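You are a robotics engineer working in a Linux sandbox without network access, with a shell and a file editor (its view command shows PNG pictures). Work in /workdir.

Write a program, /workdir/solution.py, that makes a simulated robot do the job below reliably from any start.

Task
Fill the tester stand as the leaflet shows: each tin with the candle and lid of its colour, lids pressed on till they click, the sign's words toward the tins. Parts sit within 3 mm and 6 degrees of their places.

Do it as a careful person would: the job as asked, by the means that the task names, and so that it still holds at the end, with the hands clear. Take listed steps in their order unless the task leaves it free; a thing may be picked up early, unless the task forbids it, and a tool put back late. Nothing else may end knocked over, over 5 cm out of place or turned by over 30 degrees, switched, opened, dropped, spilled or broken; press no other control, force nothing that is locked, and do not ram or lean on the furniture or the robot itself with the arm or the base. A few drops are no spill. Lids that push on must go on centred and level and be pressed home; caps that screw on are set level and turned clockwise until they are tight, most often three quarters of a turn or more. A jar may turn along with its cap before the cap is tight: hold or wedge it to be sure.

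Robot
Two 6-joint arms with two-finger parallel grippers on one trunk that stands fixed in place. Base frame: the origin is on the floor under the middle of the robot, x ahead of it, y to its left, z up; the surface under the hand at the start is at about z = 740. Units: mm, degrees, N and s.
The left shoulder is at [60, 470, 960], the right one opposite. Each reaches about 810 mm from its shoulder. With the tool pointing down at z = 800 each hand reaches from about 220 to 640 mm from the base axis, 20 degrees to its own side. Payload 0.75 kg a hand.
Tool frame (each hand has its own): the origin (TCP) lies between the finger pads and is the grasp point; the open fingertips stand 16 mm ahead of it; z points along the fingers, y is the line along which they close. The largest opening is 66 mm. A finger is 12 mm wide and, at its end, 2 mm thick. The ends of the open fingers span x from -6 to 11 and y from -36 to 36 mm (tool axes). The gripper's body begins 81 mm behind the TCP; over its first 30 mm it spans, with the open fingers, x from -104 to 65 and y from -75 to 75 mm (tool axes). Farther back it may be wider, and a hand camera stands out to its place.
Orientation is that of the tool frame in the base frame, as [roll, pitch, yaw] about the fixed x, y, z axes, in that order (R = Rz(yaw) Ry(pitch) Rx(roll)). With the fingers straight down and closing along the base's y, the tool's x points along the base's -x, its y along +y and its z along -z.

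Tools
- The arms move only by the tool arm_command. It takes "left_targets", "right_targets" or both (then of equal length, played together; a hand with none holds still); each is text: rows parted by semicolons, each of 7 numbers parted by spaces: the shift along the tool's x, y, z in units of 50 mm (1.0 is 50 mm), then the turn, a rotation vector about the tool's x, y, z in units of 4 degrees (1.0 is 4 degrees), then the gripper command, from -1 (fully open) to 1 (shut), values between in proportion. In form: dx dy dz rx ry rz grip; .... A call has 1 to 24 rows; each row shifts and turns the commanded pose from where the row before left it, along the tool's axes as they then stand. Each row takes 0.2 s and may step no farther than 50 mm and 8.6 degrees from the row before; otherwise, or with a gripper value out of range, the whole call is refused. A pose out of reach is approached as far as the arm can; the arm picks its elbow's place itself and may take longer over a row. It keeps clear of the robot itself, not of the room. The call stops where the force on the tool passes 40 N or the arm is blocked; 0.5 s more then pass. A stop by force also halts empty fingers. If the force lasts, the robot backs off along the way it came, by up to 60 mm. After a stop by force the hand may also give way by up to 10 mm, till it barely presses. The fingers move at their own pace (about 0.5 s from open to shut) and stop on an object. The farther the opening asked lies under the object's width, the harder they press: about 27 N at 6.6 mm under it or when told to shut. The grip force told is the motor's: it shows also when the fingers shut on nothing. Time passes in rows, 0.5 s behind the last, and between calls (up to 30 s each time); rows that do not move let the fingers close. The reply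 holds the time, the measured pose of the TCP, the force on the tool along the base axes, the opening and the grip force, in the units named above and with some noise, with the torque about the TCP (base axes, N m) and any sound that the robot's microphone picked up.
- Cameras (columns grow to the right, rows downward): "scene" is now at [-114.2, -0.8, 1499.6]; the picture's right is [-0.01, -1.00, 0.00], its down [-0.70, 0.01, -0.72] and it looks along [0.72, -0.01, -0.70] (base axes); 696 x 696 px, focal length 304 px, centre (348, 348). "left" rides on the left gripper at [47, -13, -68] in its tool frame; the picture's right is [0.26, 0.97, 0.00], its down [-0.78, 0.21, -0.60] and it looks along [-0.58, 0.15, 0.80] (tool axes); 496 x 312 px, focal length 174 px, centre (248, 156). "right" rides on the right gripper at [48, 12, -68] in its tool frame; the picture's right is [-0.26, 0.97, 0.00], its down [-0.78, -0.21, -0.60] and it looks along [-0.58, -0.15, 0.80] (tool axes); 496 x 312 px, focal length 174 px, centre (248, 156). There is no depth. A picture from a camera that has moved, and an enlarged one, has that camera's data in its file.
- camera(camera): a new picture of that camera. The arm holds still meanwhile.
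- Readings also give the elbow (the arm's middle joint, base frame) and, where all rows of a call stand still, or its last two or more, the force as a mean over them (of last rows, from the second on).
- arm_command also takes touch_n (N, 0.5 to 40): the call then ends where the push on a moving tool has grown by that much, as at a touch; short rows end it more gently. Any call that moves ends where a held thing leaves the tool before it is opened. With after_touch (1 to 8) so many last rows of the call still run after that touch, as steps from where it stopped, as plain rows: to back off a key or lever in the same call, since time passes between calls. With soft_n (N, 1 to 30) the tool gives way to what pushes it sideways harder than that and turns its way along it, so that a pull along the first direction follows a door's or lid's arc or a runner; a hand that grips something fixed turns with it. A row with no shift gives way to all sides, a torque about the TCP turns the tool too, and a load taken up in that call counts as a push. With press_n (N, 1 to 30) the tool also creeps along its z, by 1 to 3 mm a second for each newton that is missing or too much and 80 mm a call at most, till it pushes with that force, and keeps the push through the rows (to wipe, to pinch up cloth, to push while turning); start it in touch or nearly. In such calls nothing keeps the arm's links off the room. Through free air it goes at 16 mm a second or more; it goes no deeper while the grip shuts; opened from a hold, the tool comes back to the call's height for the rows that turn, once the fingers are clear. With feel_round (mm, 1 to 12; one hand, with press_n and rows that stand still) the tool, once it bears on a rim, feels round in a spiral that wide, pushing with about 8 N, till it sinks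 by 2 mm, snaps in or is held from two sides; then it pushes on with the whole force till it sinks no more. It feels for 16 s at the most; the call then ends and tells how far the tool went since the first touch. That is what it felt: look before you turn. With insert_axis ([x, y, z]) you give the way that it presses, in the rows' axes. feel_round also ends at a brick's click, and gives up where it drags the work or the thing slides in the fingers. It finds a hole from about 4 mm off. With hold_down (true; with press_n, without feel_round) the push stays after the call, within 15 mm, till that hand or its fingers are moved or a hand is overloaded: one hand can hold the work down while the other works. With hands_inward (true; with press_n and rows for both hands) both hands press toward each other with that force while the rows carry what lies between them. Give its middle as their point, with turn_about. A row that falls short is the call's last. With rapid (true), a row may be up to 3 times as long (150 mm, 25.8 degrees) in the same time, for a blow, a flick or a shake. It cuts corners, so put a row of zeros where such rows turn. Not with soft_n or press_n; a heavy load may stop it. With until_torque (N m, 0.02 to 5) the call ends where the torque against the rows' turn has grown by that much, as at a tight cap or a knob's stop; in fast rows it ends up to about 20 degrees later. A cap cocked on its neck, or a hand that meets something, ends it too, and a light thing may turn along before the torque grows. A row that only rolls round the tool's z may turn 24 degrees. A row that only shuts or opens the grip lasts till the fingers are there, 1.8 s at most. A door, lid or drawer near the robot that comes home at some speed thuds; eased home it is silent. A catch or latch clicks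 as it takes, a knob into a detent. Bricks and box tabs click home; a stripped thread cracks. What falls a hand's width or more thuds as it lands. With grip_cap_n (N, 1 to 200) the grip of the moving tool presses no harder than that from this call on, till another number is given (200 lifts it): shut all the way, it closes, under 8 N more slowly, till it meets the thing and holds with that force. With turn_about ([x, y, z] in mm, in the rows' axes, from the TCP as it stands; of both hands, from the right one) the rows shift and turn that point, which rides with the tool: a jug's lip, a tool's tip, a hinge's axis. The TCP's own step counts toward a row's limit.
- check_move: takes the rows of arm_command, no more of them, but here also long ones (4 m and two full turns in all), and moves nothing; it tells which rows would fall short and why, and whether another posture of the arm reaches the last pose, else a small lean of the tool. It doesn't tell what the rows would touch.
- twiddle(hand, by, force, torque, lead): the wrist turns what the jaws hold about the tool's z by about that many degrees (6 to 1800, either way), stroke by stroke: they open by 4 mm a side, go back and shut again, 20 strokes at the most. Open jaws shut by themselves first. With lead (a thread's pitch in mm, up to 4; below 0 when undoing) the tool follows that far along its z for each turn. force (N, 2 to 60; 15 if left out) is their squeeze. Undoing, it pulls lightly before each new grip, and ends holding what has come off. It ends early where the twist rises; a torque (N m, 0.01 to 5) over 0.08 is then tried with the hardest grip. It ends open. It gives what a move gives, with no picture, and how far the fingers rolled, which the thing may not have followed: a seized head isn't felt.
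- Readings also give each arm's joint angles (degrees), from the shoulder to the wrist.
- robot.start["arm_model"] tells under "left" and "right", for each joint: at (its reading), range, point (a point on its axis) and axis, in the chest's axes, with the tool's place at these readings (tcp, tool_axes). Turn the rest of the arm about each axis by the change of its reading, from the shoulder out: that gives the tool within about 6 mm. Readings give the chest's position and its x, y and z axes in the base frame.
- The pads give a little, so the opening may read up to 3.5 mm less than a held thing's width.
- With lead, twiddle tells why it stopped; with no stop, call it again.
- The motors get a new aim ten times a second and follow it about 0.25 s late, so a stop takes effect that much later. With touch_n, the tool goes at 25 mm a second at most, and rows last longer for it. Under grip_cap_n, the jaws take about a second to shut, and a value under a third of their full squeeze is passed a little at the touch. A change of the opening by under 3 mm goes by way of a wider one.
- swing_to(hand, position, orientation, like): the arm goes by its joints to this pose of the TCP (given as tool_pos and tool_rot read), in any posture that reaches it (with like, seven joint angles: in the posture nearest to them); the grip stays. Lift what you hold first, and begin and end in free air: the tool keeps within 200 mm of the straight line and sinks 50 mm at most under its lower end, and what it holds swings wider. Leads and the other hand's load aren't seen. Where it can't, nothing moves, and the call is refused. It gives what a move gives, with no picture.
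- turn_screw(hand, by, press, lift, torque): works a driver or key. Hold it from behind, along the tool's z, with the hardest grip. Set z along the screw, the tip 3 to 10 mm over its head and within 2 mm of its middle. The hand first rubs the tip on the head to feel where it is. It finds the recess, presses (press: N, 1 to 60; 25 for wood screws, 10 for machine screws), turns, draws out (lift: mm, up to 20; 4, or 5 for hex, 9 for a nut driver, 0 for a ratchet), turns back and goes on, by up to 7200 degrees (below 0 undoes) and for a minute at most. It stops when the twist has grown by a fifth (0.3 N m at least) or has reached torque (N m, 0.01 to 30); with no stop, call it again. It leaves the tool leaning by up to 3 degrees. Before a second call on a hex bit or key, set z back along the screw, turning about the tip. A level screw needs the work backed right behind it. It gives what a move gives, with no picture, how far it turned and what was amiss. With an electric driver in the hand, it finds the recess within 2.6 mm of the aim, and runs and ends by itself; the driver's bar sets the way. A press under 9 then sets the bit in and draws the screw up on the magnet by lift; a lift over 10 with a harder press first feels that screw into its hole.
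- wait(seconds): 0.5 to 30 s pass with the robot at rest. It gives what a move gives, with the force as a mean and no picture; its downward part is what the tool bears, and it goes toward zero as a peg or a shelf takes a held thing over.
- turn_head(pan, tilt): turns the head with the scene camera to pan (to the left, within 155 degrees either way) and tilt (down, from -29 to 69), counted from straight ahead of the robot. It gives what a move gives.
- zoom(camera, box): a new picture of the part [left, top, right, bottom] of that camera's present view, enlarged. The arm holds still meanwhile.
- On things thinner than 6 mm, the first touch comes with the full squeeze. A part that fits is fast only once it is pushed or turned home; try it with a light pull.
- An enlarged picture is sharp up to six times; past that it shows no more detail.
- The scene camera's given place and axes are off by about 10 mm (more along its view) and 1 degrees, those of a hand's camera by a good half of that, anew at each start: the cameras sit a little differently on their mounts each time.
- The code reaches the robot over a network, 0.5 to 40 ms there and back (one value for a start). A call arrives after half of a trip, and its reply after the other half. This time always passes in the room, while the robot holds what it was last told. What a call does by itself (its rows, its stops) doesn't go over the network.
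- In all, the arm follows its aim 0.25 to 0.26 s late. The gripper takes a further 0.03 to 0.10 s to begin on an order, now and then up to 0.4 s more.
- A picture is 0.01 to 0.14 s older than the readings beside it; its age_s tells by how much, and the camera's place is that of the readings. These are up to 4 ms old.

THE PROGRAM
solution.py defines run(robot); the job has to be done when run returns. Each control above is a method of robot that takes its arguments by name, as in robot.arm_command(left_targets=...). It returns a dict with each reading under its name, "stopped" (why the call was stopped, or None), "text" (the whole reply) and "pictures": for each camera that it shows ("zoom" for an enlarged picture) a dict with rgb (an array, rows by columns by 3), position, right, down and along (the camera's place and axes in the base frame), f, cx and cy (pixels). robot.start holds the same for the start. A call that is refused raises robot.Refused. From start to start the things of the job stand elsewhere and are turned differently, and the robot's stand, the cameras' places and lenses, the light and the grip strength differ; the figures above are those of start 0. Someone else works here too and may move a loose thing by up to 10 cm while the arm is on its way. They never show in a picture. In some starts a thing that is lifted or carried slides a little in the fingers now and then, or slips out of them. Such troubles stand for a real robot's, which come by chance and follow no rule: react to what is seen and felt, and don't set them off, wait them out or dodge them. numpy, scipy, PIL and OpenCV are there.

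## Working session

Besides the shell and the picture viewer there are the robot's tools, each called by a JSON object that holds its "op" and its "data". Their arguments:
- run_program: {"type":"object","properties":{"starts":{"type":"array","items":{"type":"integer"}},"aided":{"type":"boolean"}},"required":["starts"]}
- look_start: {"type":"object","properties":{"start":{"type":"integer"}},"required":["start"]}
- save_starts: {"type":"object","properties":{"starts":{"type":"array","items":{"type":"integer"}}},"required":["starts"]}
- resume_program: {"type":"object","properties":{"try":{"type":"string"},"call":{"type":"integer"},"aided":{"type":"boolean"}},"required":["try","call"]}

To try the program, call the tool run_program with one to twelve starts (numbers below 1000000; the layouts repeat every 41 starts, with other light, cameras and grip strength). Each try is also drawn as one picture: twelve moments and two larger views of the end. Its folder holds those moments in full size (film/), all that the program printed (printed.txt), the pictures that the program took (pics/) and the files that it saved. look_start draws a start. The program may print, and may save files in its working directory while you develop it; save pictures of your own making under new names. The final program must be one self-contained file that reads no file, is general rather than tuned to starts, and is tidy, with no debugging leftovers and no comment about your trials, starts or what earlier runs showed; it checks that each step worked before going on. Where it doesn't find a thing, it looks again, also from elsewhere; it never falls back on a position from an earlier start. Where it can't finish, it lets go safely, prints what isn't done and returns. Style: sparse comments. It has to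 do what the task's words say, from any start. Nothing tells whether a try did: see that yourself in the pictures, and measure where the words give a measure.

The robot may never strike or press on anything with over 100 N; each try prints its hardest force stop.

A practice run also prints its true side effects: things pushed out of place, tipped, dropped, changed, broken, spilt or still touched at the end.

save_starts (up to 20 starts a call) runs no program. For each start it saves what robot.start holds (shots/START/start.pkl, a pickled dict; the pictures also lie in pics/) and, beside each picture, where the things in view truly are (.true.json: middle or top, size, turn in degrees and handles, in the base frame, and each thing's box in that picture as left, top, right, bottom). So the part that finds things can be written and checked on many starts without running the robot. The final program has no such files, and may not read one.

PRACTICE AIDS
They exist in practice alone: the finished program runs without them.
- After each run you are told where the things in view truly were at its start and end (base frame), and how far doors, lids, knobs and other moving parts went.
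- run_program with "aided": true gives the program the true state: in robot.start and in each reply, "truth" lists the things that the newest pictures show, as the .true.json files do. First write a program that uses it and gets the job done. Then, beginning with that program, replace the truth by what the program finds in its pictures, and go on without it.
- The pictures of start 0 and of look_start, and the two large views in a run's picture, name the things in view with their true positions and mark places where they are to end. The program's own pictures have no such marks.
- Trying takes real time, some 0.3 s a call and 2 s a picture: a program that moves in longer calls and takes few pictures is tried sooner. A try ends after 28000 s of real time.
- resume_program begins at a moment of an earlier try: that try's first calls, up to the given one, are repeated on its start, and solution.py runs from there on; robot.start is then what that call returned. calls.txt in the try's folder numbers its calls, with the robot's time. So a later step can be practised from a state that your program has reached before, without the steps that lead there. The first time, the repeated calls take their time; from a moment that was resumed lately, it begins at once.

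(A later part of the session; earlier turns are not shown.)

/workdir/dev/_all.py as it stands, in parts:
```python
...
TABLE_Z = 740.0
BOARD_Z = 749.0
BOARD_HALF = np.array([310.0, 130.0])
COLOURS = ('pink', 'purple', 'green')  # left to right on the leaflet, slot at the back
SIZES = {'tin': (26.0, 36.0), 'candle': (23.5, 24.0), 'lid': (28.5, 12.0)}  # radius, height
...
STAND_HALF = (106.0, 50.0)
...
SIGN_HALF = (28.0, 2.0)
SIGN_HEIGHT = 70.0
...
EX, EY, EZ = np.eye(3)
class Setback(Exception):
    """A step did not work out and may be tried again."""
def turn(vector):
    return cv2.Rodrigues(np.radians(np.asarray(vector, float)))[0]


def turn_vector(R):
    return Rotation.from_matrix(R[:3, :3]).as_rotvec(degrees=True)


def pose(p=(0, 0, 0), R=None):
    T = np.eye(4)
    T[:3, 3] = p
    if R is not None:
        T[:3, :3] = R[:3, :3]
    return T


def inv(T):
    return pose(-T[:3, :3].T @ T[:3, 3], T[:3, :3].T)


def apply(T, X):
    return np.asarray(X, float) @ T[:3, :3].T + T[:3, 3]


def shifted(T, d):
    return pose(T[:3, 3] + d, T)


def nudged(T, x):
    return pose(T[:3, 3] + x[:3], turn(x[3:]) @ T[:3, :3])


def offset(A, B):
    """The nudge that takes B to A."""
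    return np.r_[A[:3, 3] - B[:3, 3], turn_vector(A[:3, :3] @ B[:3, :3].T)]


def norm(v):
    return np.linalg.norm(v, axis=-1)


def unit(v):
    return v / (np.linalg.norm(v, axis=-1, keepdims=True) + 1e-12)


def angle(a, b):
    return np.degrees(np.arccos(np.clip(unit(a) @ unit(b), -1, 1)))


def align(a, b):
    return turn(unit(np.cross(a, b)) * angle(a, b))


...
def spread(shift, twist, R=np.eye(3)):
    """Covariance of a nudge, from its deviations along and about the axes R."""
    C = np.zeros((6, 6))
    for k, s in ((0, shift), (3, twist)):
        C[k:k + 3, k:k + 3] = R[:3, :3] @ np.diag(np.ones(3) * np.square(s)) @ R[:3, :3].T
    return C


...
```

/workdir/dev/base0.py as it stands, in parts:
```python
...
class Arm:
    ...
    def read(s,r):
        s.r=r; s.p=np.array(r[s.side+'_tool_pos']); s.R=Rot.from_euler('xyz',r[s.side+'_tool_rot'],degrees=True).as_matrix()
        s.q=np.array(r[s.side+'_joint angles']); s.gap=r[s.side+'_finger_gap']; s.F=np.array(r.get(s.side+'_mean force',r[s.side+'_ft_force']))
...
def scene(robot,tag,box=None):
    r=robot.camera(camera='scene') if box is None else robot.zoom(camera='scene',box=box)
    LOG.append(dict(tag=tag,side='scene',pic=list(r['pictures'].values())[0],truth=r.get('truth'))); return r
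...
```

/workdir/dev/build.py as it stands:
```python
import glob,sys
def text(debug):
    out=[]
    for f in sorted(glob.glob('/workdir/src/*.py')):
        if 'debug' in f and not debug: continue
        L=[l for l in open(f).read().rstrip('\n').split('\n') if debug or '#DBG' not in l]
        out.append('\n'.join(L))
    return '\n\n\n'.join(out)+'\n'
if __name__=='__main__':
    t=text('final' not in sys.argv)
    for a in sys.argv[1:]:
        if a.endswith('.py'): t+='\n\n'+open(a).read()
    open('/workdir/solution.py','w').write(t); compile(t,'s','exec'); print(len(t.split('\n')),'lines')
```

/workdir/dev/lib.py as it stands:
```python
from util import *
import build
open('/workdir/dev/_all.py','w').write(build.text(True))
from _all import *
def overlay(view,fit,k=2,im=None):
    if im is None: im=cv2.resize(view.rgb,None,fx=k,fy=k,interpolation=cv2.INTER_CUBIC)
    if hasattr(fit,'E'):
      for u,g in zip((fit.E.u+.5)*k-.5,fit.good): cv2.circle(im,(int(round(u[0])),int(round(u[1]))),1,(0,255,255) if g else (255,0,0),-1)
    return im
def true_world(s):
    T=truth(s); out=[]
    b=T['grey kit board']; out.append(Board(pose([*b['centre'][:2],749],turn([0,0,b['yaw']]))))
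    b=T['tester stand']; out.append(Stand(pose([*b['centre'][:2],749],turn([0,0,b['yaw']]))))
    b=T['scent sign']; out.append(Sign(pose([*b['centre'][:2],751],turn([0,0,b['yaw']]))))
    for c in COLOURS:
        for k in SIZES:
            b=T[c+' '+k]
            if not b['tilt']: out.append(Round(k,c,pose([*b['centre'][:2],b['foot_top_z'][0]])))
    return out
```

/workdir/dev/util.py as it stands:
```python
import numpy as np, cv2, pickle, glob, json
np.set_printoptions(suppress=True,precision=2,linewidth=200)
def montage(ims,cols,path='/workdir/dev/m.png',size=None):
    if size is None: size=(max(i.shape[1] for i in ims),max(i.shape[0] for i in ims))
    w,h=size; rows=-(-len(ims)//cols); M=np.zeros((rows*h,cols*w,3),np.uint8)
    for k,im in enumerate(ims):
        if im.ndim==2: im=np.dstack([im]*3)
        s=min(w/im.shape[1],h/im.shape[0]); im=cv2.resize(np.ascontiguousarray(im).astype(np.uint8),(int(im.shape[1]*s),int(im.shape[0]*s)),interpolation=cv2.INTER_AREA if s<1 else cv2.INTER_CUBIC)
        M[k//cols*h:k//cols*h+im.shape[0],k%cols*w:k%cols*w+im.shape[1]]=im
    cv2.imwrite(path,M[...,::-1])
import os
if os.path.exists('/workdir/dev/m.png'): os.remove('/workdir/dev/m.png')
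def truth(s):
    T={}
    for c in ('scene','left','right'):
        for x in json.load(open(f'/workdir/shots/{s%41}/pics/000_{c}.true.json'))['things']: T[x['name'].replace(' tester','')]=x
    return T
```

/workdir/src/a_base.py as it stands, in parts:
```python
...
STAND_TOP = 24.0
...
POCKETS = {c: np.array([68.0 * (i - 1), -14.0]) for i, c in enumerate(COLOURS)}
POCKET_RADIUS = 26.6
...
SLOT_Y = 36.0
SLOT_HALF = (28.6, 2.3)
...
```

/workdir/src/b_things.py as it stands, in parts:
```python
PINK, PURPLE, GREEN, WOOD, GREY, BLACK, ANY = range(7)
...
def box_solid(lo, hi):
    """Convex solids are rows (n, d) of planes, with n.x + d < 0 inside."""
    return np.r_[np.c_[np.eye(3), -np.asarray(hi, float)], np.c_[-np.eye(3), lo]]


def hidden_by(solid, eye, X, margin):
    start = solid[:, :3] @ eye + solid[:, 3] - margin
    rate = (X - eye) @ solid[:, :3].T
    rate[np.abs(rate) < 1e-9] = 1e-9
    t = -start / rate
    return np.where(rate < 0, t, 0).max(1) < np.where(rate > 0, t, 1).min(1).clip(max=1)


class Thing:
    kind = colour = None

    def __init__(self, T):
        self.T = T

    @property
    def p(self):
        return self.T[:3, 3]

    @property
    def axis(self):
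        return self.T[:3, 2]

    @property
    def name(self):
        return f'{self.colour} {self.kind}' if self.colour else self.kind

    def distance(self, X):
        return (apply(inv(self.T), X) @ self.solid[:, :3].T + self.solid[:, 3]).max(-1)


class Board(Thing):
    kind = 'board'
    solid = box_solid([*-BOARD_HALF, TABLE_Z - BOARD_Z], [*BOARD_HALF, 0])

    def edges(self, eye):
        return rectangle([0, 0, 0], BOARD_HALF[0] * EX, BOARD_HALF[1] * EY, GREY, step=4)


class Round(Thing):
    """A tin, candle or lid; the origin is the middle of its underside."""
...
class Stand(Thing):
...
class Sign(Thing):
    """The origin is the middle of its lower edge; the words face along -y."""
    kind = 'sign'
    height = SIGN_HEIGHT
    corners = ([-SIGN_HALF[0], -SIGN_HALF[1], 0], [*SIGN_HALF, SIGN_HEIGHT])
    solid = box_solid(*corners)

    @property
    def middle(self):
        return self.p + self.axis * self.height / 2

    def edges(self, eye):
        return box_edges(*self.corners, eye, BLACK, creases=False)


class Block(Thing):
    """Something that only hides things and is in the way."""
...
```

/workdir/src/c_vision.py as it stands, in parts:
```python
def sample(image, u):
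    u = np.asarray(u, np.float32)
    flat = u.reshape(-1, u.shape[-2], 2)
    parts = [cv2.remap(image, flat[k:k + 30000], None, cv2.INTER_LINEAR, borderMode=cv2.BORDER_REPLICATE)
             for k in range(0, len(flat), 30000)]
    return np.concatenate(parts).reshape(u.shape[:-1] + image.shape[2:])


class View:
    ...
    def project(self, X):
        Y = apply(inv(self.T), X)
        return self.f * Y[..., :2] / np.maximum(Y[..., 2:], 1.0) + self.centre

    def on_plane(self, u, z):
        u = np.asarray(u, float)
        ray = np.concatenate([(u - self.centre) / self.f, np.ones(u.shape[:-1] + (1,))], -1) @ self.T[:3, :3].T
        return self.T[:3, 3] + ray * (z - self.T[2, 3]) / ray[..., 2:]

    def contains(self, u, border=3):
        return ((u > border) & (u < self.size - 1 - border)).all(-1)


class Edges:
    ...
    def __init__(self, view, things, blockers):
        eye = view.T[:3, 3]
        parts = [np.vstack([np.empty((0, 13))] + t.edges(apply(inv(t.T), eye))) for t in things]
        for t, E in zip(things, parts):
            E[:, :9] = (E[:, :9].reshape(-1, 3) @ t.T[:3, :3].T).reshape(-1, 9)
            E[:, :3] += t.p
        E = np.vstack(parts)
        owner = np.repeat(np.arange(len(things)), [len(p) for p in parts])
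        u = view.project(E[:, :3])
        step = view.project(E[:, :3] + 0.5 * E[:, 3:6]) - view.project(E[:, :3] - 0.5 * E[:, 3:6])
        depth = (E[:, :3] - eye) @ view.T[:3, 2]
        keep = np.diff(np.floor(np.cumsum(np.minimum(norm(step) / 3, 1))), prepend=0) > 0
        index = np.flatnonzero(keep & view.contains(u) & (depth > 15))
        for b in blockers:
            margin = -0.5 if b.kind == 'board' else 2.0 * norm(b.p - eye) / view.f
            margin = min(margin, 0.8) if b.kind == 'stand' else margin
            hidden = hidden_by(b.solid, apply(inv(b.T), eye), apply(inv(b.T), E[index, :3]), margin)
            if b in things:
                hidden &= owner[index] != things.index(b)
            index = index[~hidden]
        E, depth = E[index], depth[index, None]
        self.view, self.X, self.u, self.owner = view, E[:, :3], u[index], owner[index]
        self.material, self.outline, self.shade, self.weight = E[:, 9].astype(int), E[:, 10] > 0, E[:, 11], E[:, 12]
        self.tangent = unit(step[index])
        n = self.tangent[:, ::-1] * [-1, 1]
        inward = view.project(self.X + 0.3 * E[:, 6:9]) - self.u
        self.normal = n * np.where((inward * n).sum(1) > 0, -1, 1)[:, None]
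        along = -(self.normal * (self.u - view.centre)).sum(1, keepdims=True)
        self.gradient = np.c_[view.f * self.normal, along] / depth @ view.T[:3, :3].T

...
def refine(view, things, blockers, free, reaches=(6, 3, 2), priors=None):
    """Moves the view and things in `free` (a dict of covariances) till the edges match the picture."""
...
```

View /workdir/dev/m.png

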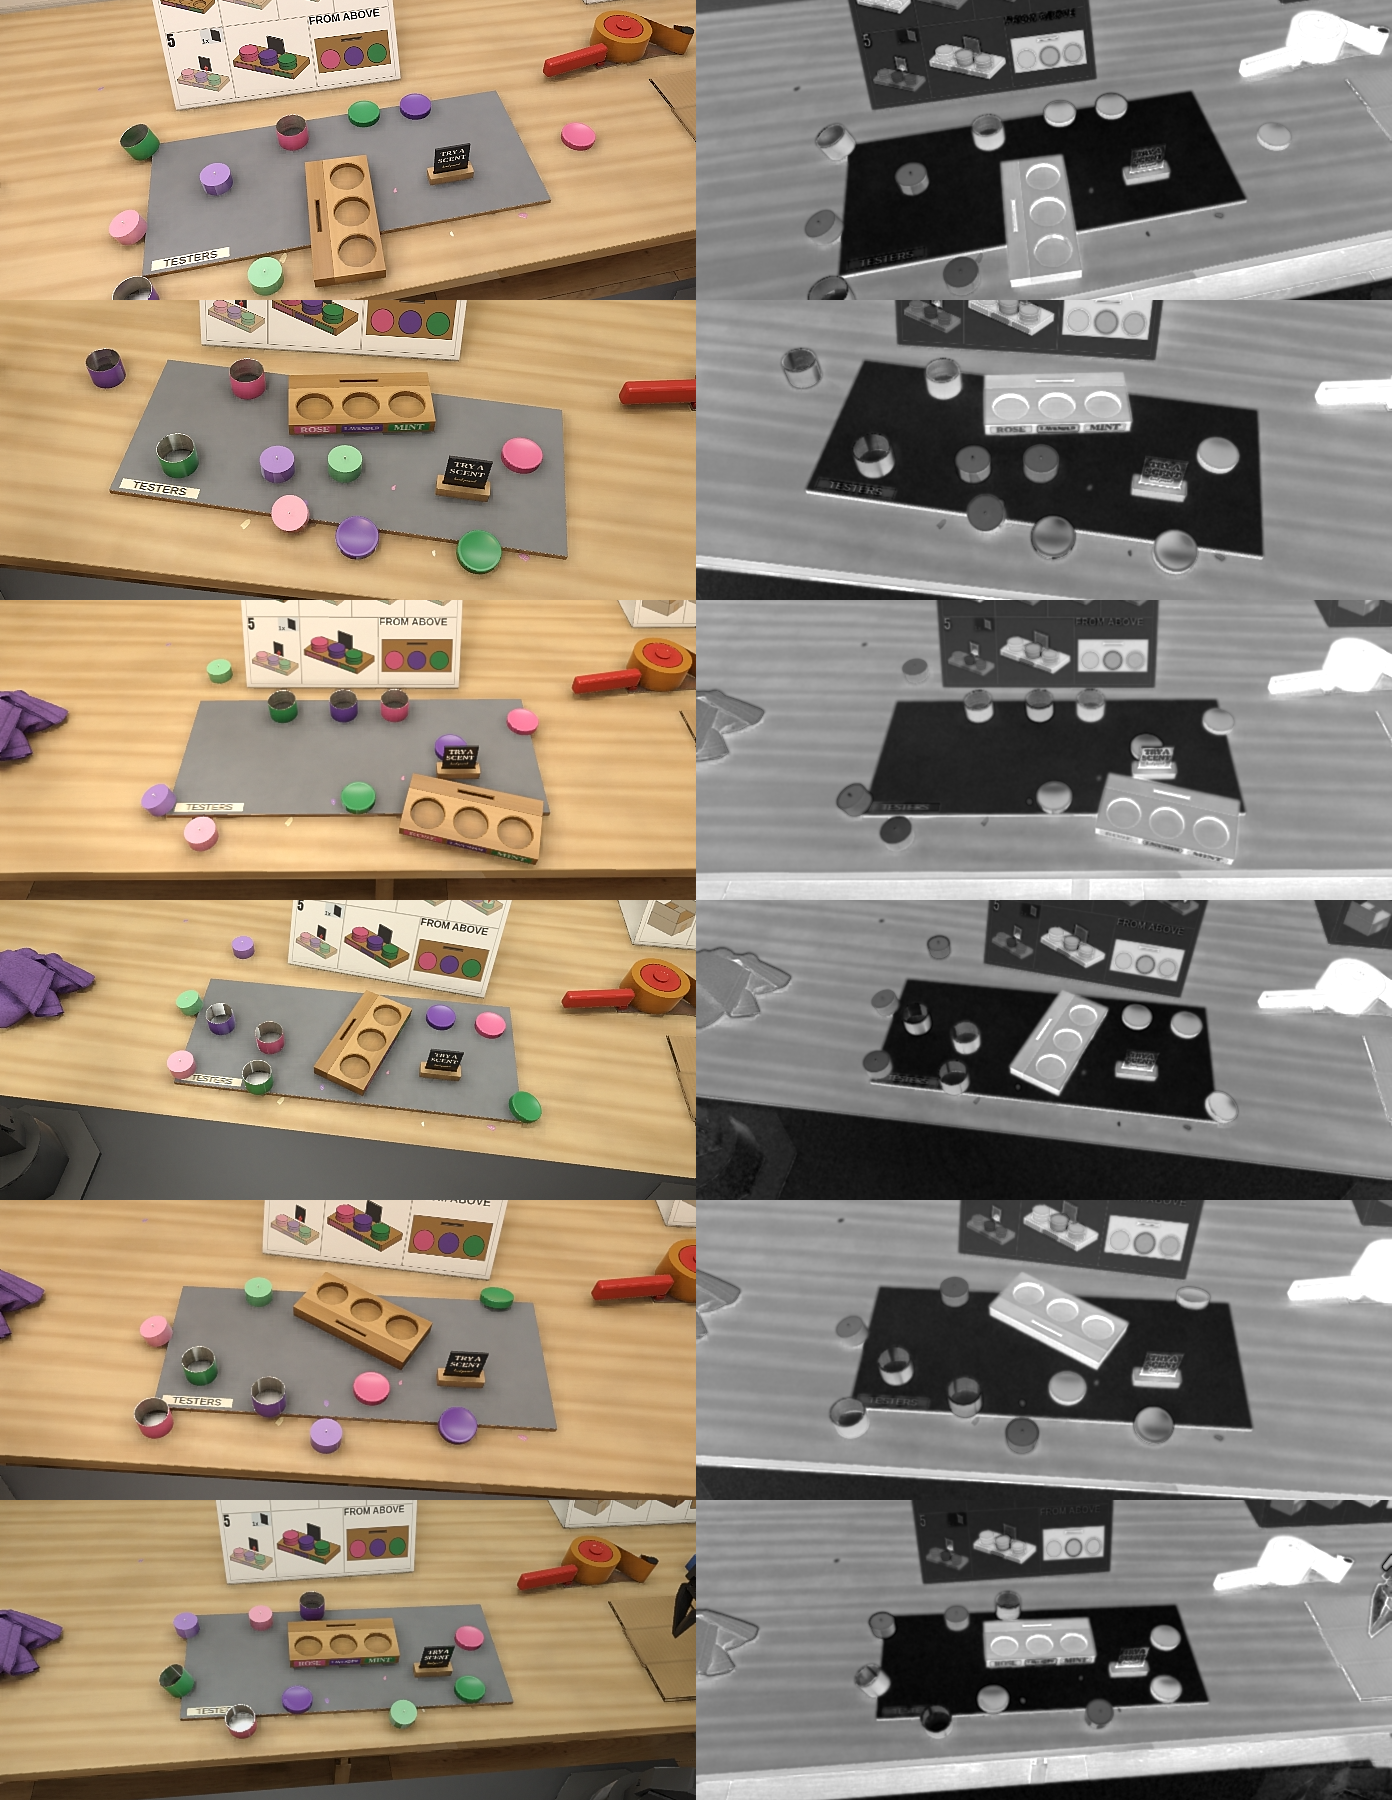

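```bash
cd /workdir; python3 - <<'E'
p='src/b_things.py'; t=open(p).read()
t=t.replace('''        return (apply(inv(self.T), X) @ self.solid[:, :3].T + self.solid[:, 3]).max(-1)
''','''        return (apply(inv(self.T), X) @ self.solid[:, :3].T + self.solid[:, 3]).max(-1)

    def hides(self, eye, X, margin=0.0):
        return hidden_by(self.solid, apply(inv(self.T), eye), apply(inv(self.T), X), margin)

    def painted(self, eye, X):
        """Which of the rays from eye to X meet the thing's own colour."""
        return self.hides(eye, X)
''')
t=t.replace('''class Thing:
    kind = colour = None
''','''class Thing:
    kind = colour = None
    height = 0.0
''')
t=t.replace('''    @property
    def middle(self):
        return self.p + self.axis * self.height / 2

''','')
t=t.replace('''    @property
    def name(self):''','''    @property
    def middle(self):
        return self.p + self.axis * self.height / 2

    @property
    def name(self):''')
t=t.replace('''    def edges(self, eye):
        r, h, paint =''','''    def painted(self, eye, X):
        hit = self.hides(eye, X)
        eye, X = apply(inv(self.T), eye), apply(inv(self.T), X)
        if self.kind == 'tin' and eye[2] > self.height:
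            mouth = eye + (X - eye) * (self.height - eye[2]) / np.minimum(X[:, 2:] - eye[2], -1e-6)
            hit &= norm(mouth[:, :2]) > self.radius
        return hit

    def edges(self, eye):
        r, h, paint =''')
t=t.replace("""    kind = 'sign'
    height = SIGN_HEIGHT
""","""    kind = 'sign'
    material = BLACK
    radius, height = SIGN_HALF[0], SIGN_HEIGHT
""")
open(p,'w').write(t)
p='src/c_vision.py'; t=open(p).read()
t=t.replace("hidden = hidden_by(b.solid, apply(inv(b.T), eye), apply(inv(b.T), E[index, :3]), margin)","hidden = b.hides(eye, E[index, :3], margin)")
t=t.replace('''    def on_plane(self, u, z):
        u = np.asarray(u, float)
        ray = np.concatenate([(u - self.centre) / self.f, np.ones(u.shape[:-1] + (1,))], -1) @ self.T[:3, :3].T
''','''    def rays(self, u):
        u = np.asarray(u, float)
        return unit(np.concatenate([(u - self.centre) / self.f, np.ones(u.shape[:-1] + (1,))], -1)) @ self.T[:3, :3].T

    def on_plane(self, u, z):
        ray = self.rays(u)
''')
open(p,'w').write(t)
E
cat > src/d_scene.py <<'E'
def plan_view(view, mask, z, step):
    """A grid on the plane at height z, and the mask's values there."""
    x, y = np.meshgrid(np.arange(150, 1000, step), np.arange(-750, 750, step), indexing='ij')
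    X = np.dstack([x, y, np.full(x.shape, z)])
    u = view.project(X)
    return X, sample(mask.astype(np.float32), u) * view.contains(u)


def best_rectangles(view, mask, z, half, yaws, step=4, band=16):
    """Poses at which the mask fills a rectangle but not the band round it, best first."""
    X, plan = plan_view(view, mask, z, step)
    n = int((norm(half) + 1.5 * band) / step)
    grid = step * np.dstack(np.mgrid[-n:n + 1, -n:n + 1])
    found = []
    for yaw in yaws:
        R = turn(yaw * EZ)
        outside = (np.abs(grid @ R[:2, :2]) - half).max(-1)
        inner, outer = outside < 0, (outside > step) & (outside < band + step)
        score = cv2.filter2D(plan, -1, inner / inner.sum() - outer / outer.sum(), borderType=cv2.BORDER_CONSTANT)
        found.append((score.max(), pose(X.reshape(-1, 3)[score.argmax()], R)))
    return [T for score, T in sorted(found, key=lambda f: -f[0]) if score > 0.25]


def blobs(mask, least):
    count, labels, stats, _ = cv2.connectedComponentsWithStats(mask.astype(np.uint8))
    return [np.argwhere(labels == k)[:, ::-1] for k in range(1, count) if stats[k, cv2.CC_STAT_AREA] >= least]


def guess_board(view):
    poses = best_rectangles(view, view.masks[GREY] * (view.value > 80), BOARD_Z, BOARD_HALF, range(-120, -59, 2), 8)
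    if not poses:
        raise Setback('the kit board is not in sight')
    return Board(poses[0])


def find_board(view):
    """Finds the board and corrects the view's pose by it."""
    board = guess_board(view)
    refine(view, [board], [], {board: spread([20, 20, 0.01], [0.01, 0.01, 3])}, (12, 8))
    fit = refine(view, [board], [], {view: spread([8, 8, 16], 1.0, view.T)}, (12, 8, 4, 2, 2))
    if not fit.found(board, 0.4):
        raise Setback('the kit board is not in sight')
    return board


def find_stand(view, blockers):
    _, sat = plan_view(view, view.sat * view.masks[WOOD], TABLE_Z, 10)
    darker = view.masks[WOOD] * (view.sat > np.median(sat[sat > 0.2]) + 0.07)
    results = []
    for T in best_rectangles(view, darker, BOARD_Z + 14, np.add(STAND_HALF, 2), range(0, 180, 4))[:3]:
        for flip in (0, 180):
            stand = Stand(nudged(T, np.array([0, 0, -14, 0, 0, flip])))
            free = {stand: spread([6, 6, 0.5], [1, 1, 3])}
            fit = refine(view, [stand], blockers, free, (8, 6, 4, 3, 2))
            fit = refine(view, [stand], blockers, free, (5, 3, 2))
            results.append((fit.share.get(stand, 0), stand))
    share, stand = max(results, key=lambda r: r[0], default=(0, None))
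    print('stand', [round(r[0], 2) for r in results])  #DBG
    if share < 0.5:
        raise Setback('the stand is not in sight')
    return stand


def find_leaflet(view, board):
    """The leaflet as a wall behind the board, if there is one."""
    X, pale = plan_view(view, (view.sat < 0.29) & (view.value > 150), TABLE_Z, 3)
    Y = apply(inv(board.T), X)
    pale = (pale > 0.5) & (Y[..., 1] > BOARD_HALF[1] + 5) & (Y[..., 1] < BOARD_HALF[1] + 280) & (abs(Y[..., 0]) < 420)
    patch = max(blobs(pale, 1500), key=len, default=None)
    if patch is None:
        return []
    hull = cv2.approxPolyDP(cv2.convexHull(X[patch[:, 1], patch[:, 0], :2].astype(np.float32)), 8, True)[:, 0]
    sides = [(a, b) for a, b in zip(hull, np.roll(hull, 1, 0)) if abs(a[1] - b[1]) > 200]
    if not sides:
        return []
    a, b = min(sides, key=lambda s: s[0][0] + s[1][0])
    yaw, half = -np.degrees(np.arctan((a[0] - b[0]) / (a[1] - b[1]))), norm(a - b) / 2
    solid = box_solid([0, -half, 0], [200, half, 270])
    solid[3, :3] = turn(12 * EY) @ -EX
    return [Block(pose([*(a + b) / 2, TABLE_Z], turn(yaw * EZ)), solid)]


def past_edge(board, p):
    """How far a point lies outside the board, and which way that is."""
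    local = apply(inv(board.T), p)[:2]
    beyond = np.abs(local) - BOARD_HALF
    way = np.sign(local) * (unit(beyond) if beyond.min() > 0 else beyond == beyond.max())
    return norm(beyond) if beyond.min() > 0 else beyond.max(), board.T[:3, :2] @ way


def resting_poses(part, board):
    """How the part may lie with its middle about where it is now, as poses with their covariances."""
    out, way = past_edge(board, part.middle)
    on_side = abs(part.axis[2]) < 0.5
    rise = (SIGN_HALF[1] if part.kind == 'sign' else part.radius) if on_side else part.height / 2
    R = align(part.axis, part.axis * ([1, 1, 0] if on_side else EZ)) @ part.T[:3, :3]
    spin = 15 if on_side or part.kind == 'sign' else 0.1
    ways = [(z, 0) for z, fits in ((BOARD_Z, out < 5), (TABLE_Z, out > part.radius - 6)) if fits]
    if -8 < out < part.radius + 4:
        tilt = np.arcsin((BOARD_Z - TABLE_Z) / min(part.radius + out - 0.2 * rise, 2 * part.radius))
        ways.append((TABLE_Z + part.radius * np.sin(tilt), np.degrees(tilt)))
    for z, tilt in ways:
        tipped = turn(tilt * np.cross(EZ, way))
        T = pose([*part.middle[:2], z + rise * tipped[2, 2]], tipped @ R) @ pose(-part.height / 2 * EZ)
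        yield T, spread([4, 4, 0.7], [3, 3, spin]) if tilt else spread([4, 4, 0.2], [0.3, 0.3, spin])


def window(view, part, margin):
    """Pixels round the part, and points behind it on their rays."""
    distance = norm(part.middle - view.T[:3, 3])
    n = int((np.hypot(part.radius, part.height / 2) + margin) * view.f / distance * 1.15)
    u = np.dstack(np.mgrid[-n:n + 1, -n:n + 1][::-1]) + np.round(view.project(part.middle))
    return u, view.T[:3, 3] + view.rays(u).reshape(-1, 3) * (distance + 100)


def likeness(view, part, mask, blockers):
    """The overlap, from 0 to 1, of the mask with what the part would show there."""
    u, X = window(view, part, 8)
    eye = view.T[:3, 3]
    near = part.hides(eye, X, 6.0)
    X, seen = X[near], sample(mask, u).ravel()[near] > 0.5
    drawn, shows = part.painted(eye, X), np.ones(len(X), bool)
    for b in blockers:
        shows &= ~b.hides(eye, X - (100 + part.radius) * unit(X - eye))
    return (drawn & seen & shows).sum() / max(((drawn | seen) & shows).sum(), 0.25 * drawn.sum(), 1)


def attitudes(part, board, fallen):
    if not fallen:
        return [board.T[:3, :3]]
    lying = [turn(yaw * EZ) @ turn(90 * EX) for yaw in range(0, 360 if part.kind == 'tin' else 180, 20)]
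    return {'sign': lying, 'candle': lying, 'tin': lying + [turn(180 * EX)], 'lid': []}[part.kind]


def sightings(view, part, board, others, fallen=False):
    """Poses at which the view may show the part, with a merit from 0 to 1 for each."""
    eye, before = view.T[:3, 3], part.T
    scale = view.f / norm(board.p - eye)
    mask = view.masks[part.material].copy()
    if part.kind == 'sign':
        mask = cv2.morphologyEx(mask, cv2.MORPH_CLOSE, np.ones((int(4 * scale) * 2 + 1,) * 2))
    pixels = np.argwhere(mask > 0)[:, ::-1]
    X = view.on_plane(pixels, TABLE_Z)
    known = (np.abs(apply(inv(board.T), X)[:, :2]) > BOARD_HALF + 260).any(1)
    for t in others:
        known |= t.hides(eye, X - 45 * unit(X - eye)) if t.colour != part.colour or t.kind == 'block' else t.hides(eye, X, 1.0)
    mask[pixels[known, 1], pixels[known, 0]] = 0
    found = []
    for blob in blobs(mask, 120 * scale ** 2):
        if len(blob) > 12000 * scale ** 2:
            continue
        centre = view.on_plane(blob.mean(0), BOARD_Z + (12 if fallen else part.height / 2))
        guesses = []
        for R in attitudes(part, board, fallen):
            part.T = pose(centre, R) @ pose(-part.height / 2 * EZ)
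            u, X = window(view, part, 6)
            drawn, near = part.painted(eye, X), part.hides(eye, X, 4.0)
            kernel = (1.6 * drawn - 0.6 * near).reshape(u.shape[:2]) / max(drawn.sum(), 1)
            lo = np.maximum(blob.min(0) - len(u), 0)
            hi = blob.max(0) + len(u)
            score = cv2.filter2D(mask[lo[1]:hi[1], lo[0]:hi[0]], -1, kernel, borderType=cv2.BORDER_CONSTANT)
            peaks = (score > 0.15) & (score == cv2.dilate(score, np.ones((len(u) // 2,) * 2)))
            for v in np.argwhere(peaks):
                pixel = v[::-1] + lo
                if norm(blob - pixel).min() < len(u) / 3:
                    guesses.append((score[tuple(v)], pixel, R))
        for _, pixel, R in sorted(guesses, key=lambda g: -g[0])[:2]:
            part.T = pose(view.on_plane(pixel, centre[2] - 3), R) @ pose(-part.height / 2 * EZ)
            for T, cov in list(resting_poses(part, board)):
                part.T = T
                part.T = shifted(T, view.on_plane(pixel, part.middle[2]) - part.middle)
                fit = refine(view, [part], others, {part: cov}, (4, 3, 2))
                if fit.found(part, 0.3, 8):
                    found.append((fit.share[part] * likeness(view, part, mask, others), part.T))
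    part.T = before
    return found
E
cat > dev/t10.py <<'E'
from lib import *
import time,sys
ims=[]
for s in (11,16,23,7,13,28):
    P=pickle.load(open(f'../runs/008_start{s}/scene.pkl','rb')); t0=time.time()
    g=guess_board(View(P[0])); v=View(P[1]); T0=v.T; board=find_board(v); 
    TR=truth(s); W=true_world(s); G=W[0].T@inv(board.T)
    stand=find_stand(v,[]); leaf=find_leaflet(v,board)
    print(s,'board',offset(board.T,W[0].T),'cam',offset(v.T,T0),'stand',offset(G@stand.T,W[1].T),[(l.p.round(),turn_vector(l.T)[2].round(),l.solid[1,3].round()) for l in leaf],round(time.time()-t0,1))
    known=[stand]+leaf
    sign=Sign(pose()); f=sorted(sightings(v,sign,board,known),key=lambda f:-f[0]); sign.T=f[0][1]; print(' sign',[round(x[0],2) for x in f][:4],offset(G@sign.T,W[2].T))
    known.append(sign); parts=[]
    for c in COLOURS:
        for k in SIZES:
            p=Round(k,c,pose()); f=sorted(sightings(v,p,board,known),key=lambda f:-f[0]); p.T=f[0][1]; parts.append(p)
            e=apply(G,p.middle+(k=='candle')*3*p.axis)-TR[p.name]['centre']; other=max([x[0] for x in f if norm(x[1][:3,3]-p.p)>25]+[0])
            if norm(e)>2 or f[0][0]<.7 or other>.5: print('  ',p.name,round(f[0][0],2),round(other,2),e.round(1),round(angle(p.axis,EZ)),TR[p.name]['tilt'])
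    print('  ',round(time.time()-t0,1))
    A=[board]+known+parts; fit=refine(v,A,A,{v:spread(.01,.001)},(2,)); ims.append(overlay(v,fit,2)[440:1040,100:1300])
montage(ims[:3],1)
E
cd dev; python3 t10.py
```

```text
stand [np.float64(0.16), np.float64(0.1), np.float64(0.15), np.float64(0.11), np.float64(0.34), np.float64(0.29)]Traceback (most recent call last):
  File "/workdir/dev/t10.py", line 8, in <module>
    stand=find_stand(v,[]); leaf=find_leaflet(v,board)
  File "/workdir/dev/_all.py", line 585, in find_stand
    raise Setback('the stand is not in sight')
_all.Setback: the stand is not in sight
```

```bash
cd /workdir/dev; cat > t8.py <<'E'
from lib import *
ims=[]
for s in (11,16,23,7,13,28):
    P=pickle.load(open(f'../runs/008_start{s}/scene.pkl','rb')); v=View(P[1]); W=true_world(s)
    g=guess_board(v); T0=v.T; b=find_board(v)
    _, sat = plan_view(v, v.sat * v.masks[WOOD], TABLE_Z, 10); m=np.median(sat[sat > 0.2])
    darker = v.masks[WOOD] * (v.sat > m + 0.07)
    print(s,offset(g.T,W[0].T),offset(b.T,W[0].T),offset(v.T,T0),m, [offset(T,W[1].T).round()[[0,1,5]] for T in best_rectangles(v, darker, BOARD_Z + 14, np.add(STAND_HALF, 2), range(0, 180, 4))[:3]])
    ims.append(darker[200:500]*255)
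montage(ims,2,size=(464,200))
E
python3 t8.py
```

```text
11 [-37.  16.   0.   0.   0.   2.] [-33.34  11.7   -0.    -0.     0.     1.84] [-23.76 -11.42   0.44   0.35  -1.27   0.17] 0.40312058 [array([-219.,  333.,  107.]), array([-219.,  333.,  103.]), array([-207.,  337.,   99.])]
16 [2. 4. 0. 0. 0. 1.] [ 3.28  6.73  0.    0.   -0.    0.23] [ 1.82 15.82 -3.37 -0.7  -0.03 -0.48] 0.42554134 [array([  12.,    6., -179.]), array([ 12.,   6., 177.]), array([  12.,    6., -175.])]
23 [ -5. -20.   0.   0.   0.  -2.] [ -2.68 -17.07  -0.    -0.     0.    -1.27] [-0.67 -1.98 10.02  0.08  0.34 -0.03] 0.44110322 [array([-137., -200., -175.]), array([-121.,  556., -155.]), array([-137., -196., -179.])]
7 [23.  4.  0.  0.  0.  0.] [20.24  0.51  0.    0.   -0.    0.  ] [12.74  0.32  7.56  0.    0.94 -0.04] 0.4029037 [array([ 19.,   2., 178.]), array([  19.,    2., -178.]), array([  19.,    2., -174.])]
13 [ 5. -2.  0.  0.  0. -2.] [ 0.05 -2.17 -0.   -0.    0.    0.41] [-10.06   3.35  12.17   0.11  -0.09   0.09] 0.43223298 [array([1., 0., 1.]), array([ 1.,  0., -3.]), array([1., 0., 5.])]
28 [-20.   8.   0.   0.   0.  -1.] [-11.88  24.24  -0.     0.     0.    -1.57] [-16.02  29.2    8.97  -0.94  -0.48  -0.53] 0.40121353 [array([ -5.,  21., 179.]), array([ -5.,  25., 175.]), array([  -5.,   21., -177.])]
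```

View /workdir/dev/m.png

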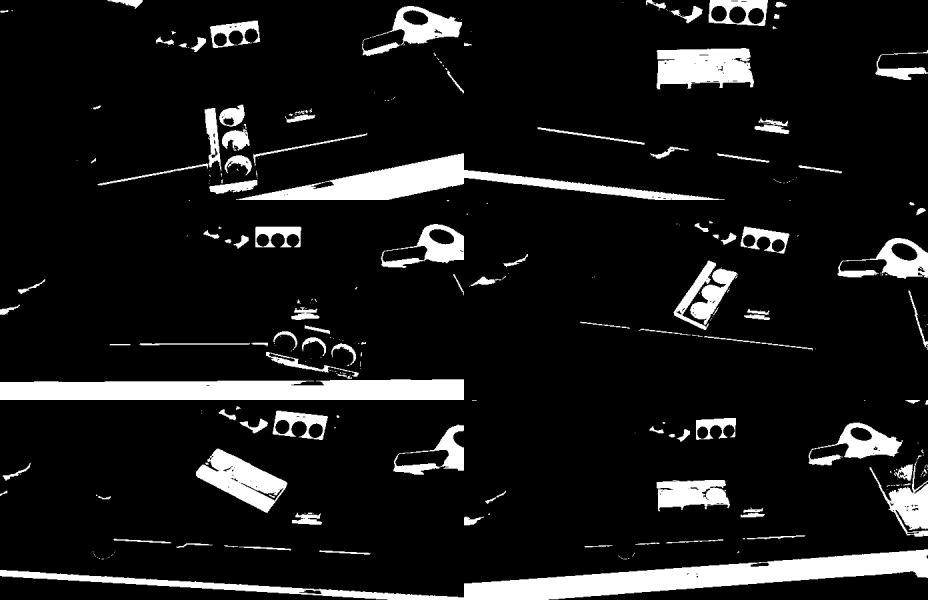

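```bash
cd /workdir; python3 - <<'E'
p='src/d_scene.py'; t=open(p).read()
a=t.index('def best_rectangles'); b=t.index('def blobs')
t=t[:a]+'''def correlate(image, kernel):
    return cv2.filter2D(image, -1, kernel.astype(np.float32), borderType=cv2.BORDER_CONSTANT)


def edge_field(image):
    """Edge directions as the cosine and sine of twice their angle, fading where there is no edge."""
    gx, gy = np.gradient(np.atleast_3d(image).astype(np.float32), axis=(0, 1))
    strength = (gx * gx + gy * gy).sum(2) + 100
    return [cv2.GaussianBlur(f.sum(2) / strength, (0, 0), 0.8) for f in (gx * gx - gy * gy, 2 * gx * gy)]


'''+t[b:]
a=t.index('def guess_board'); b=t.index('def find_board')
t=t[:a]+'''def guess_board(view, step=8):
    X, plan = plan_view(view, view.masks[GREY] * (view.value > 80), BOARD_Z, step)
    grid = step * np.dstack(np.mgrid[-45:46, -45:46])
    found = []
    for yaw in range(-120, -59, 2):
        R = turn(yaw * EZ)
        outside = (np.abs(grid @ R[:2, :2]) - BOARD_HALF).max(-1)
        inner, outer = outside < 0, (outside > step) & (outside < 3 * step)
        score = correlate(plan, inner / inner.sum() - outer / outer.sum())
        found.append((score.max(), pose(X.reshape(-1, 3)[score.argmax()], R)))
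    return Board(best_first(found)[0][1])


'''+t[b:]
a=t.index('def find_stand'); b=t.index('def find_leaflet')
t=t[:a]+'''def stand_guesses(view, board, step=3):
    X, plan = plan_view(view, view.image, BOARD_Z + STAND_TOP - 1, step)
    field = edge_field(plan)
    near = (np.abs(apply(inv(board.T), X)[..., :2]) < BOARD_HALF + 60).all(-1)
    grid = step * np.dstack(np.mgrid[-42:43, -42:43])
    found = []
    for yaw in range(0, 360, 4):
        R = turn(yaw * EZ)
        local = grid @ R[:2, :2]
        depth = np.min([(STAND_HALF - np.abs(local)).min(-1), (np.abs(local - [0, SLOT_Y]) - SLOT_HALF).max(-1)]
                       + [norm(local - p) - POCKET_RADIUS for p in POCKETS.values()], 0)
        score = near * sum(map(correlate, field, edge_field(30 * np.clip(depth / step, -1, 1))))
        found.append((score.max(), pose(X.reshape(-1, 3)[score.argmax()] - (STAND_TOP - 1) * EZ, R)))
    return [T for _, T in best_first(found)[:5]]


def find_stand(view, board, blockers):
    results = []
    for T in stand_guesses(view, board):
        stand = Stand(T)
        for reaches in ((8, 6, 4, 3), (5, 3, 2)):
            fit = refine(view, [stand], blockers, {stand: spread([6, 6, 0.5], [1, 1, 3])}, reaches)
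        results.append((fit.share.get(stand, 0), stand))
    share, stand = best_first(results)[0]
    print('stand', np.array([r[0] for r in results]))  #DBG
    if share < 0.5:
        raise Setback('the stand is not in sight')
    return stand


'''+t[b:]
t=t.replace('''    u = view.project(X)
    return X, sample(mask.astype(np.float32), u) * view.contains(u)''','''    u = view.project(X)
    plan = sample(mask.astype(np.float32), u)
    plan[~view.contains(u)] = 0
    return X, plan''')
t=t.replace("cv2.filter2D(mask[lo[1]:hi[1], lo[0]:hi[0]], -1, kernel, borderType=cv2.BORDER_CONSTANT)","correlate(mask[lo[1]:hi[1], lo[0]:hi[0]], kernel)")
t=t.replace("sorted(guesses, key=lambda g: -g[0])","best_first(guesses)")
open(p,'w').write(t)
p='src/a_base.py'; t=open(p).read()
t+='''

def best_first(scored):
    return sorted(scored, key=lambda entry: -entry[0])
'''
open(p,'w').write(t)
E
sed -i 's/\[round(x\[0\],2) for x in f\]\[:4\]/np.array([x[0] for x in f][:4])/; s/\[(l.p.round(),turn_vector(l.T)\[2\].round(),l.solid\[1,3\].round()) for l in leaf\]/[np.r_[l.p,turn_vector(l.T)[2],l.solid[1,3]].round() for l in leaf]/' dev/t10.py; cd dev; python3 t10.py
```

```text
Traceback (most recent call last):
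  File "/workdir/dev/t10.py", line 8, in <module>
    stand=find_stand(v,[]); leaf=find_leaflet(v,board)
TypeError: find_stand() missing 1 required positional argument: 'blockers'
```

View /workdir/dev/m.png

```text
The path /workdir/dev/m.png does not exist. Please provide a valid path.
```

```bash
cd /workdir/dev; sed -i 's/find_stand(v,\[\])/find_stand(v,board,[])/' t10.py; python3 t10.py
```

```text
stand [0.99 0.99 0.99 0.99 0.71]
11 board [-33.34  11.7   -0.    -0.     0.     1.84] cam [-23.76 -11.42   0.44   0.35  -1.27   0.17] stand [-0.3   0.29 -0.19 -0.15 -0.89 -0.32] [array([ 694.,   18.,  740.,    0., -207.])] 1.4
 sign [0.54 0.54 0.5  0.5 ] [ 1.84 -0.53 -2.01 -0.01 -0.02  0.62]
   pink tin 0.68 0.3 [ 1.6  0.2 -0. ] 0 0
   pink candle 0.9 0.3 [ 1.3  1.5 -0.5] 12 12
   pink lid 0.95 0.56 [ 0.7 -0.4 -0. ] 0 0
   purple tin 0.61 0.24 [ 0.8  1.4 -0. ] 0 0
   green tin 0.58 0.21 [1.2 0.1 0.2] 15 14
   1.9
stand [0.96 0.76 0.76 0.96 0.76]
16 board [ 3.28  6.73  0.    0.   -0.    0.23] cam [ 1.82 15.82 -3.37 -0.7  -0.03 -0.48] stand [ 0.25 -1.18  0.01  0.04 -0.32 -0.11] [array([ 680.,  128.,  740.,    3., -212.])] 1.4
 sign [0.52 0.48 0.48] [ 0.98 -0.72 -2.    0.01 -0.02  0.07]
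   pink tin 0.65 0.13 [ 3.7 -0.6  0. ] 0 0
   purple tin 0.58 0 [ 4.9  0.2 -0. ] 0 0
   purple candle 0.93 0.61 [2. 0. 0.] 0 0
   green tin 0.78 0 [ 2.9  0.8 -0. ] 0 0
   green candle 0.83 0.51 [1.2 0.1 0. ] 0 0
   green lid 0.85 0.54 [-1.   0.5  0.3] 12 12
   2.2
stand [0.89 0.89 0.82 0.82 0.81]
23 board [ -2.68 -17.07  -0.    -0.     0.    -1.27] cam [-0.67 -1.98 10.02  0.08  0.34 -0.03] stand [-0.53  0.79 -0.19 -0.6  -6.49  0.17] [array([ 686.,   87.,  740.,   -4., -147.])] 1.5
 sign [0.35 0.34 0.29] [-0.27  0.21 -2.01  0.01 -0.02  1.03]
   pink tin 0.65 0.2 [ 2.1 -0.2  0. ] 0 0
   purple tin 0.72 0.18 [2.7 0.2 0. ] 0 0
   green tin 0.66 0.27 [2.5 0.6 0. ] 0 0
   green candle 0.8 0.43 [ 1.7  1.1 -0. ] 0 0
   2.1
stand [0.99 0.99 0.99 0.99 0.65]
7 board [20.24  0.51  0.    0.   -0.    0.  ] cam [12.74  0.32  7.56  0.    0.94 -0.04] stand [ 0.43  0.27  0.08 -0.03 -0.16  0.13] [array([ 618.,  -24.,  740.,   -6., -211.])] 1.5
 sign [0.48 0.46 0.46 0.46] [ 1.13 -0.09 -2.01  0.01 -0.02  1.09]
   pink tin 0.69 0.08 [0.5 1.1 0. ] 0 0
   pink lid 0.83 0.56 [ 0.6 -0.3 -0. ] 0 0
   purple candle 0.76 0.39 [ 2.6  0.4 -0. ] 0 0
   green tin 0.63 0.25 [0.7 0.9 0. ] 0 0
   green lid 0.91 0.58 [ 0.1 -0.8 -0.3] 16 16
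   1.9
stand [0.98 0.98 0.98 0.98 0.98]
13 board [ 0.05 -2.17 -0.   -0.    0.    0.41] cam [-10.06   3.35  12.17   0.11  -0.09   0.09] stand [ 0.4  -0.1   0.12 -0.02 -0.33  0.51] [array([ 680.,  -52.,  740.,   -5., -209.])] 1.4
 sign [0.47 0.47 0.47 0.11] [ 1.58 -0.61 -2.02  0.03 -0.04  1.19]
   pink tin 0.67 0.21 [-1.2  0.1  4.6] 3 0
   pink lid 0.83 0.51 [ 0.6 -0.  -0. ] 0 0
   purple tin 0.61 0 [ 0.9 -0.2 -0. ] 0 0
   purple candle 0.58 0.54 [ 0.9 -0.4 -0. ] 0 0
   green lid 0.85 0.51 [ 1.1 -0.3 -0.7] 19 19
   2.0
stand [0.95 0.71 0.95 0.71 0.94]
28 board [-11.88  24.24  -0.     0.     0.    -1.57] cam [-16.02  29.2    8.97  -0.94  -0.48  -0.53] stand [ 0.43 -0.24  0.28  0.21 -0.35  0.11] [array([ 729.,  -87.,  740.,    0., -210.])] 1.4
 sign [0.5  0.5  0.5  0.28] [ 1.69 -2.07 -2.02  0.02 -0.05  2.59]
   pink tin 0.49 0.23 [-0.1 -1.5  0.2] 12 12
   purple tin 0.49 0.22 [ 3.1  0.3 -0. ] 0 0
   purple candle 0.9 0.39 [1.7 1.3 0. ] 0 0
   purple lid 0.83 0.54 [-0.3 -1.4 -0. ] 0 0Traceback (most recent call last):
  File "/workdir/dev/t10.py", line 15, in <module>
    p=Round(k,c,pose()); f=sorted(sightings(v,p,board,known),key=lambda f:-f[0]); p.T=f[0][1]; parts.append(p)
                                                                                      ~^^^
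IndexError: list index out of range
```

View /workdir/dev/m.png

```text
The path /workdir/dev/m.png does not exist. Please provide a valid path.
```

```bash
cd /workdir/dev; cat > t11.py <<'E'
from lib import *
ims=[]
for s in (16,28,13):
    P=pickle.load(open(f'../runs/008_start{s}/scene.pkl','rb'))
    v=View(P[1]); T0=v.T; board=find_board(v); TR=truth(s); W=true_world(s); G=W[0].T@inv(board.T)
    for c in COLOURS:
        p=Round('tin',c,pose(apply(inv(G),TR[c+' tin']['centre'])-18*EZ))
        p.T,cov=list(resting_poses(p,board))[-1]
        for w in [v]+[min([View(x) for x in P[2:]],key=lambda w:norm(w.project(p.p)-348))]:
            w.T=v.T; T=p.T
            fit=refine(w,[p],[],{p:cov},(4,3,2)); u=w.project(p.middle).astype(int); h=int(45*w.f/900); k=240//(2*h)
            print(s,c,offset(p.T,T),fit.share[p].round(2),likeness(w,p,w.masks[p.material],[]).round(2)); p.T=T
            ims.append(overlay(w,fit,k)[(u[1]-h)*k:(u[1]+h)*k,(u[0]-h)*k:(u[0]+h)*k])
montage(ims,6,size=(230,230))
E
python3 t11.py
```

```text
16 pink [ 3.61 -0.53  0.01 -0.04  0.12 -0.  ] 0.85 0.78
16 pink [ 3.26 -0.58  0.01 -0.12  0.45 -0.  ] 0.86 0.8
16 purple [ 4.83  0.14  0.01 -0.05  0.08 -0.  ] 0.76 0.79
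16 purple [ 4.44 -0.12  0.   -0.24  0.23  0.  ] 0.68 0.85
16 green [ 3.    0.55  0.    0.03 -0.18  0.  ] 0.88 0.88
16 green [ 3.26  0.86 -0.03  0.14 -0.39  0.  ] 0.94 0.94
28 pink [ 0.01 -1.17  0.    0.18 -0.41 -0.  ] 0.7 0.68
28 pink [ 0.13 -1.22  0.22  0.65 -0.28 -0.  ] 0.82 0.83
28 purple [ 3.5   0.31  0.09  0.04  0.75 -0.  ] 0.5 0.32
28 purple [-1.11  0.72 -0.15  0.19 -1.71 -0.  ] 0.26 0.44
28 green [ 0.2  -1.05 -0.05 -3.4   1.99  0.  ] 0.77 0.64
28 green [ 1.12 -0.61 -0.1  -3.19  0.61 -0.  ] 0.78 0.66
13 pink [-3.52 -0.32 -0.04 -1.23  7.41 -0.01] 0.86 0.82
13 pink [-4.17 -0.21 -0.42  0.51  9.53  0.05] 0.9 0.88
13 purple [ 0.97 -0.21 -0.   -0.02 -0.09  0.  ] 0.74 0.8
13 purple [ 1.18  0.14 -0.01 -0.09 -0.41  0.  ] 0.86 0.91
13 green [ 0.8   0.76 -0.    0.01 -0.14  0.  ] 0.85 0.89
13 green [ 1.18  0.62 -0.01  0.17 -0.43  0.  ] 0.91 0.95
```

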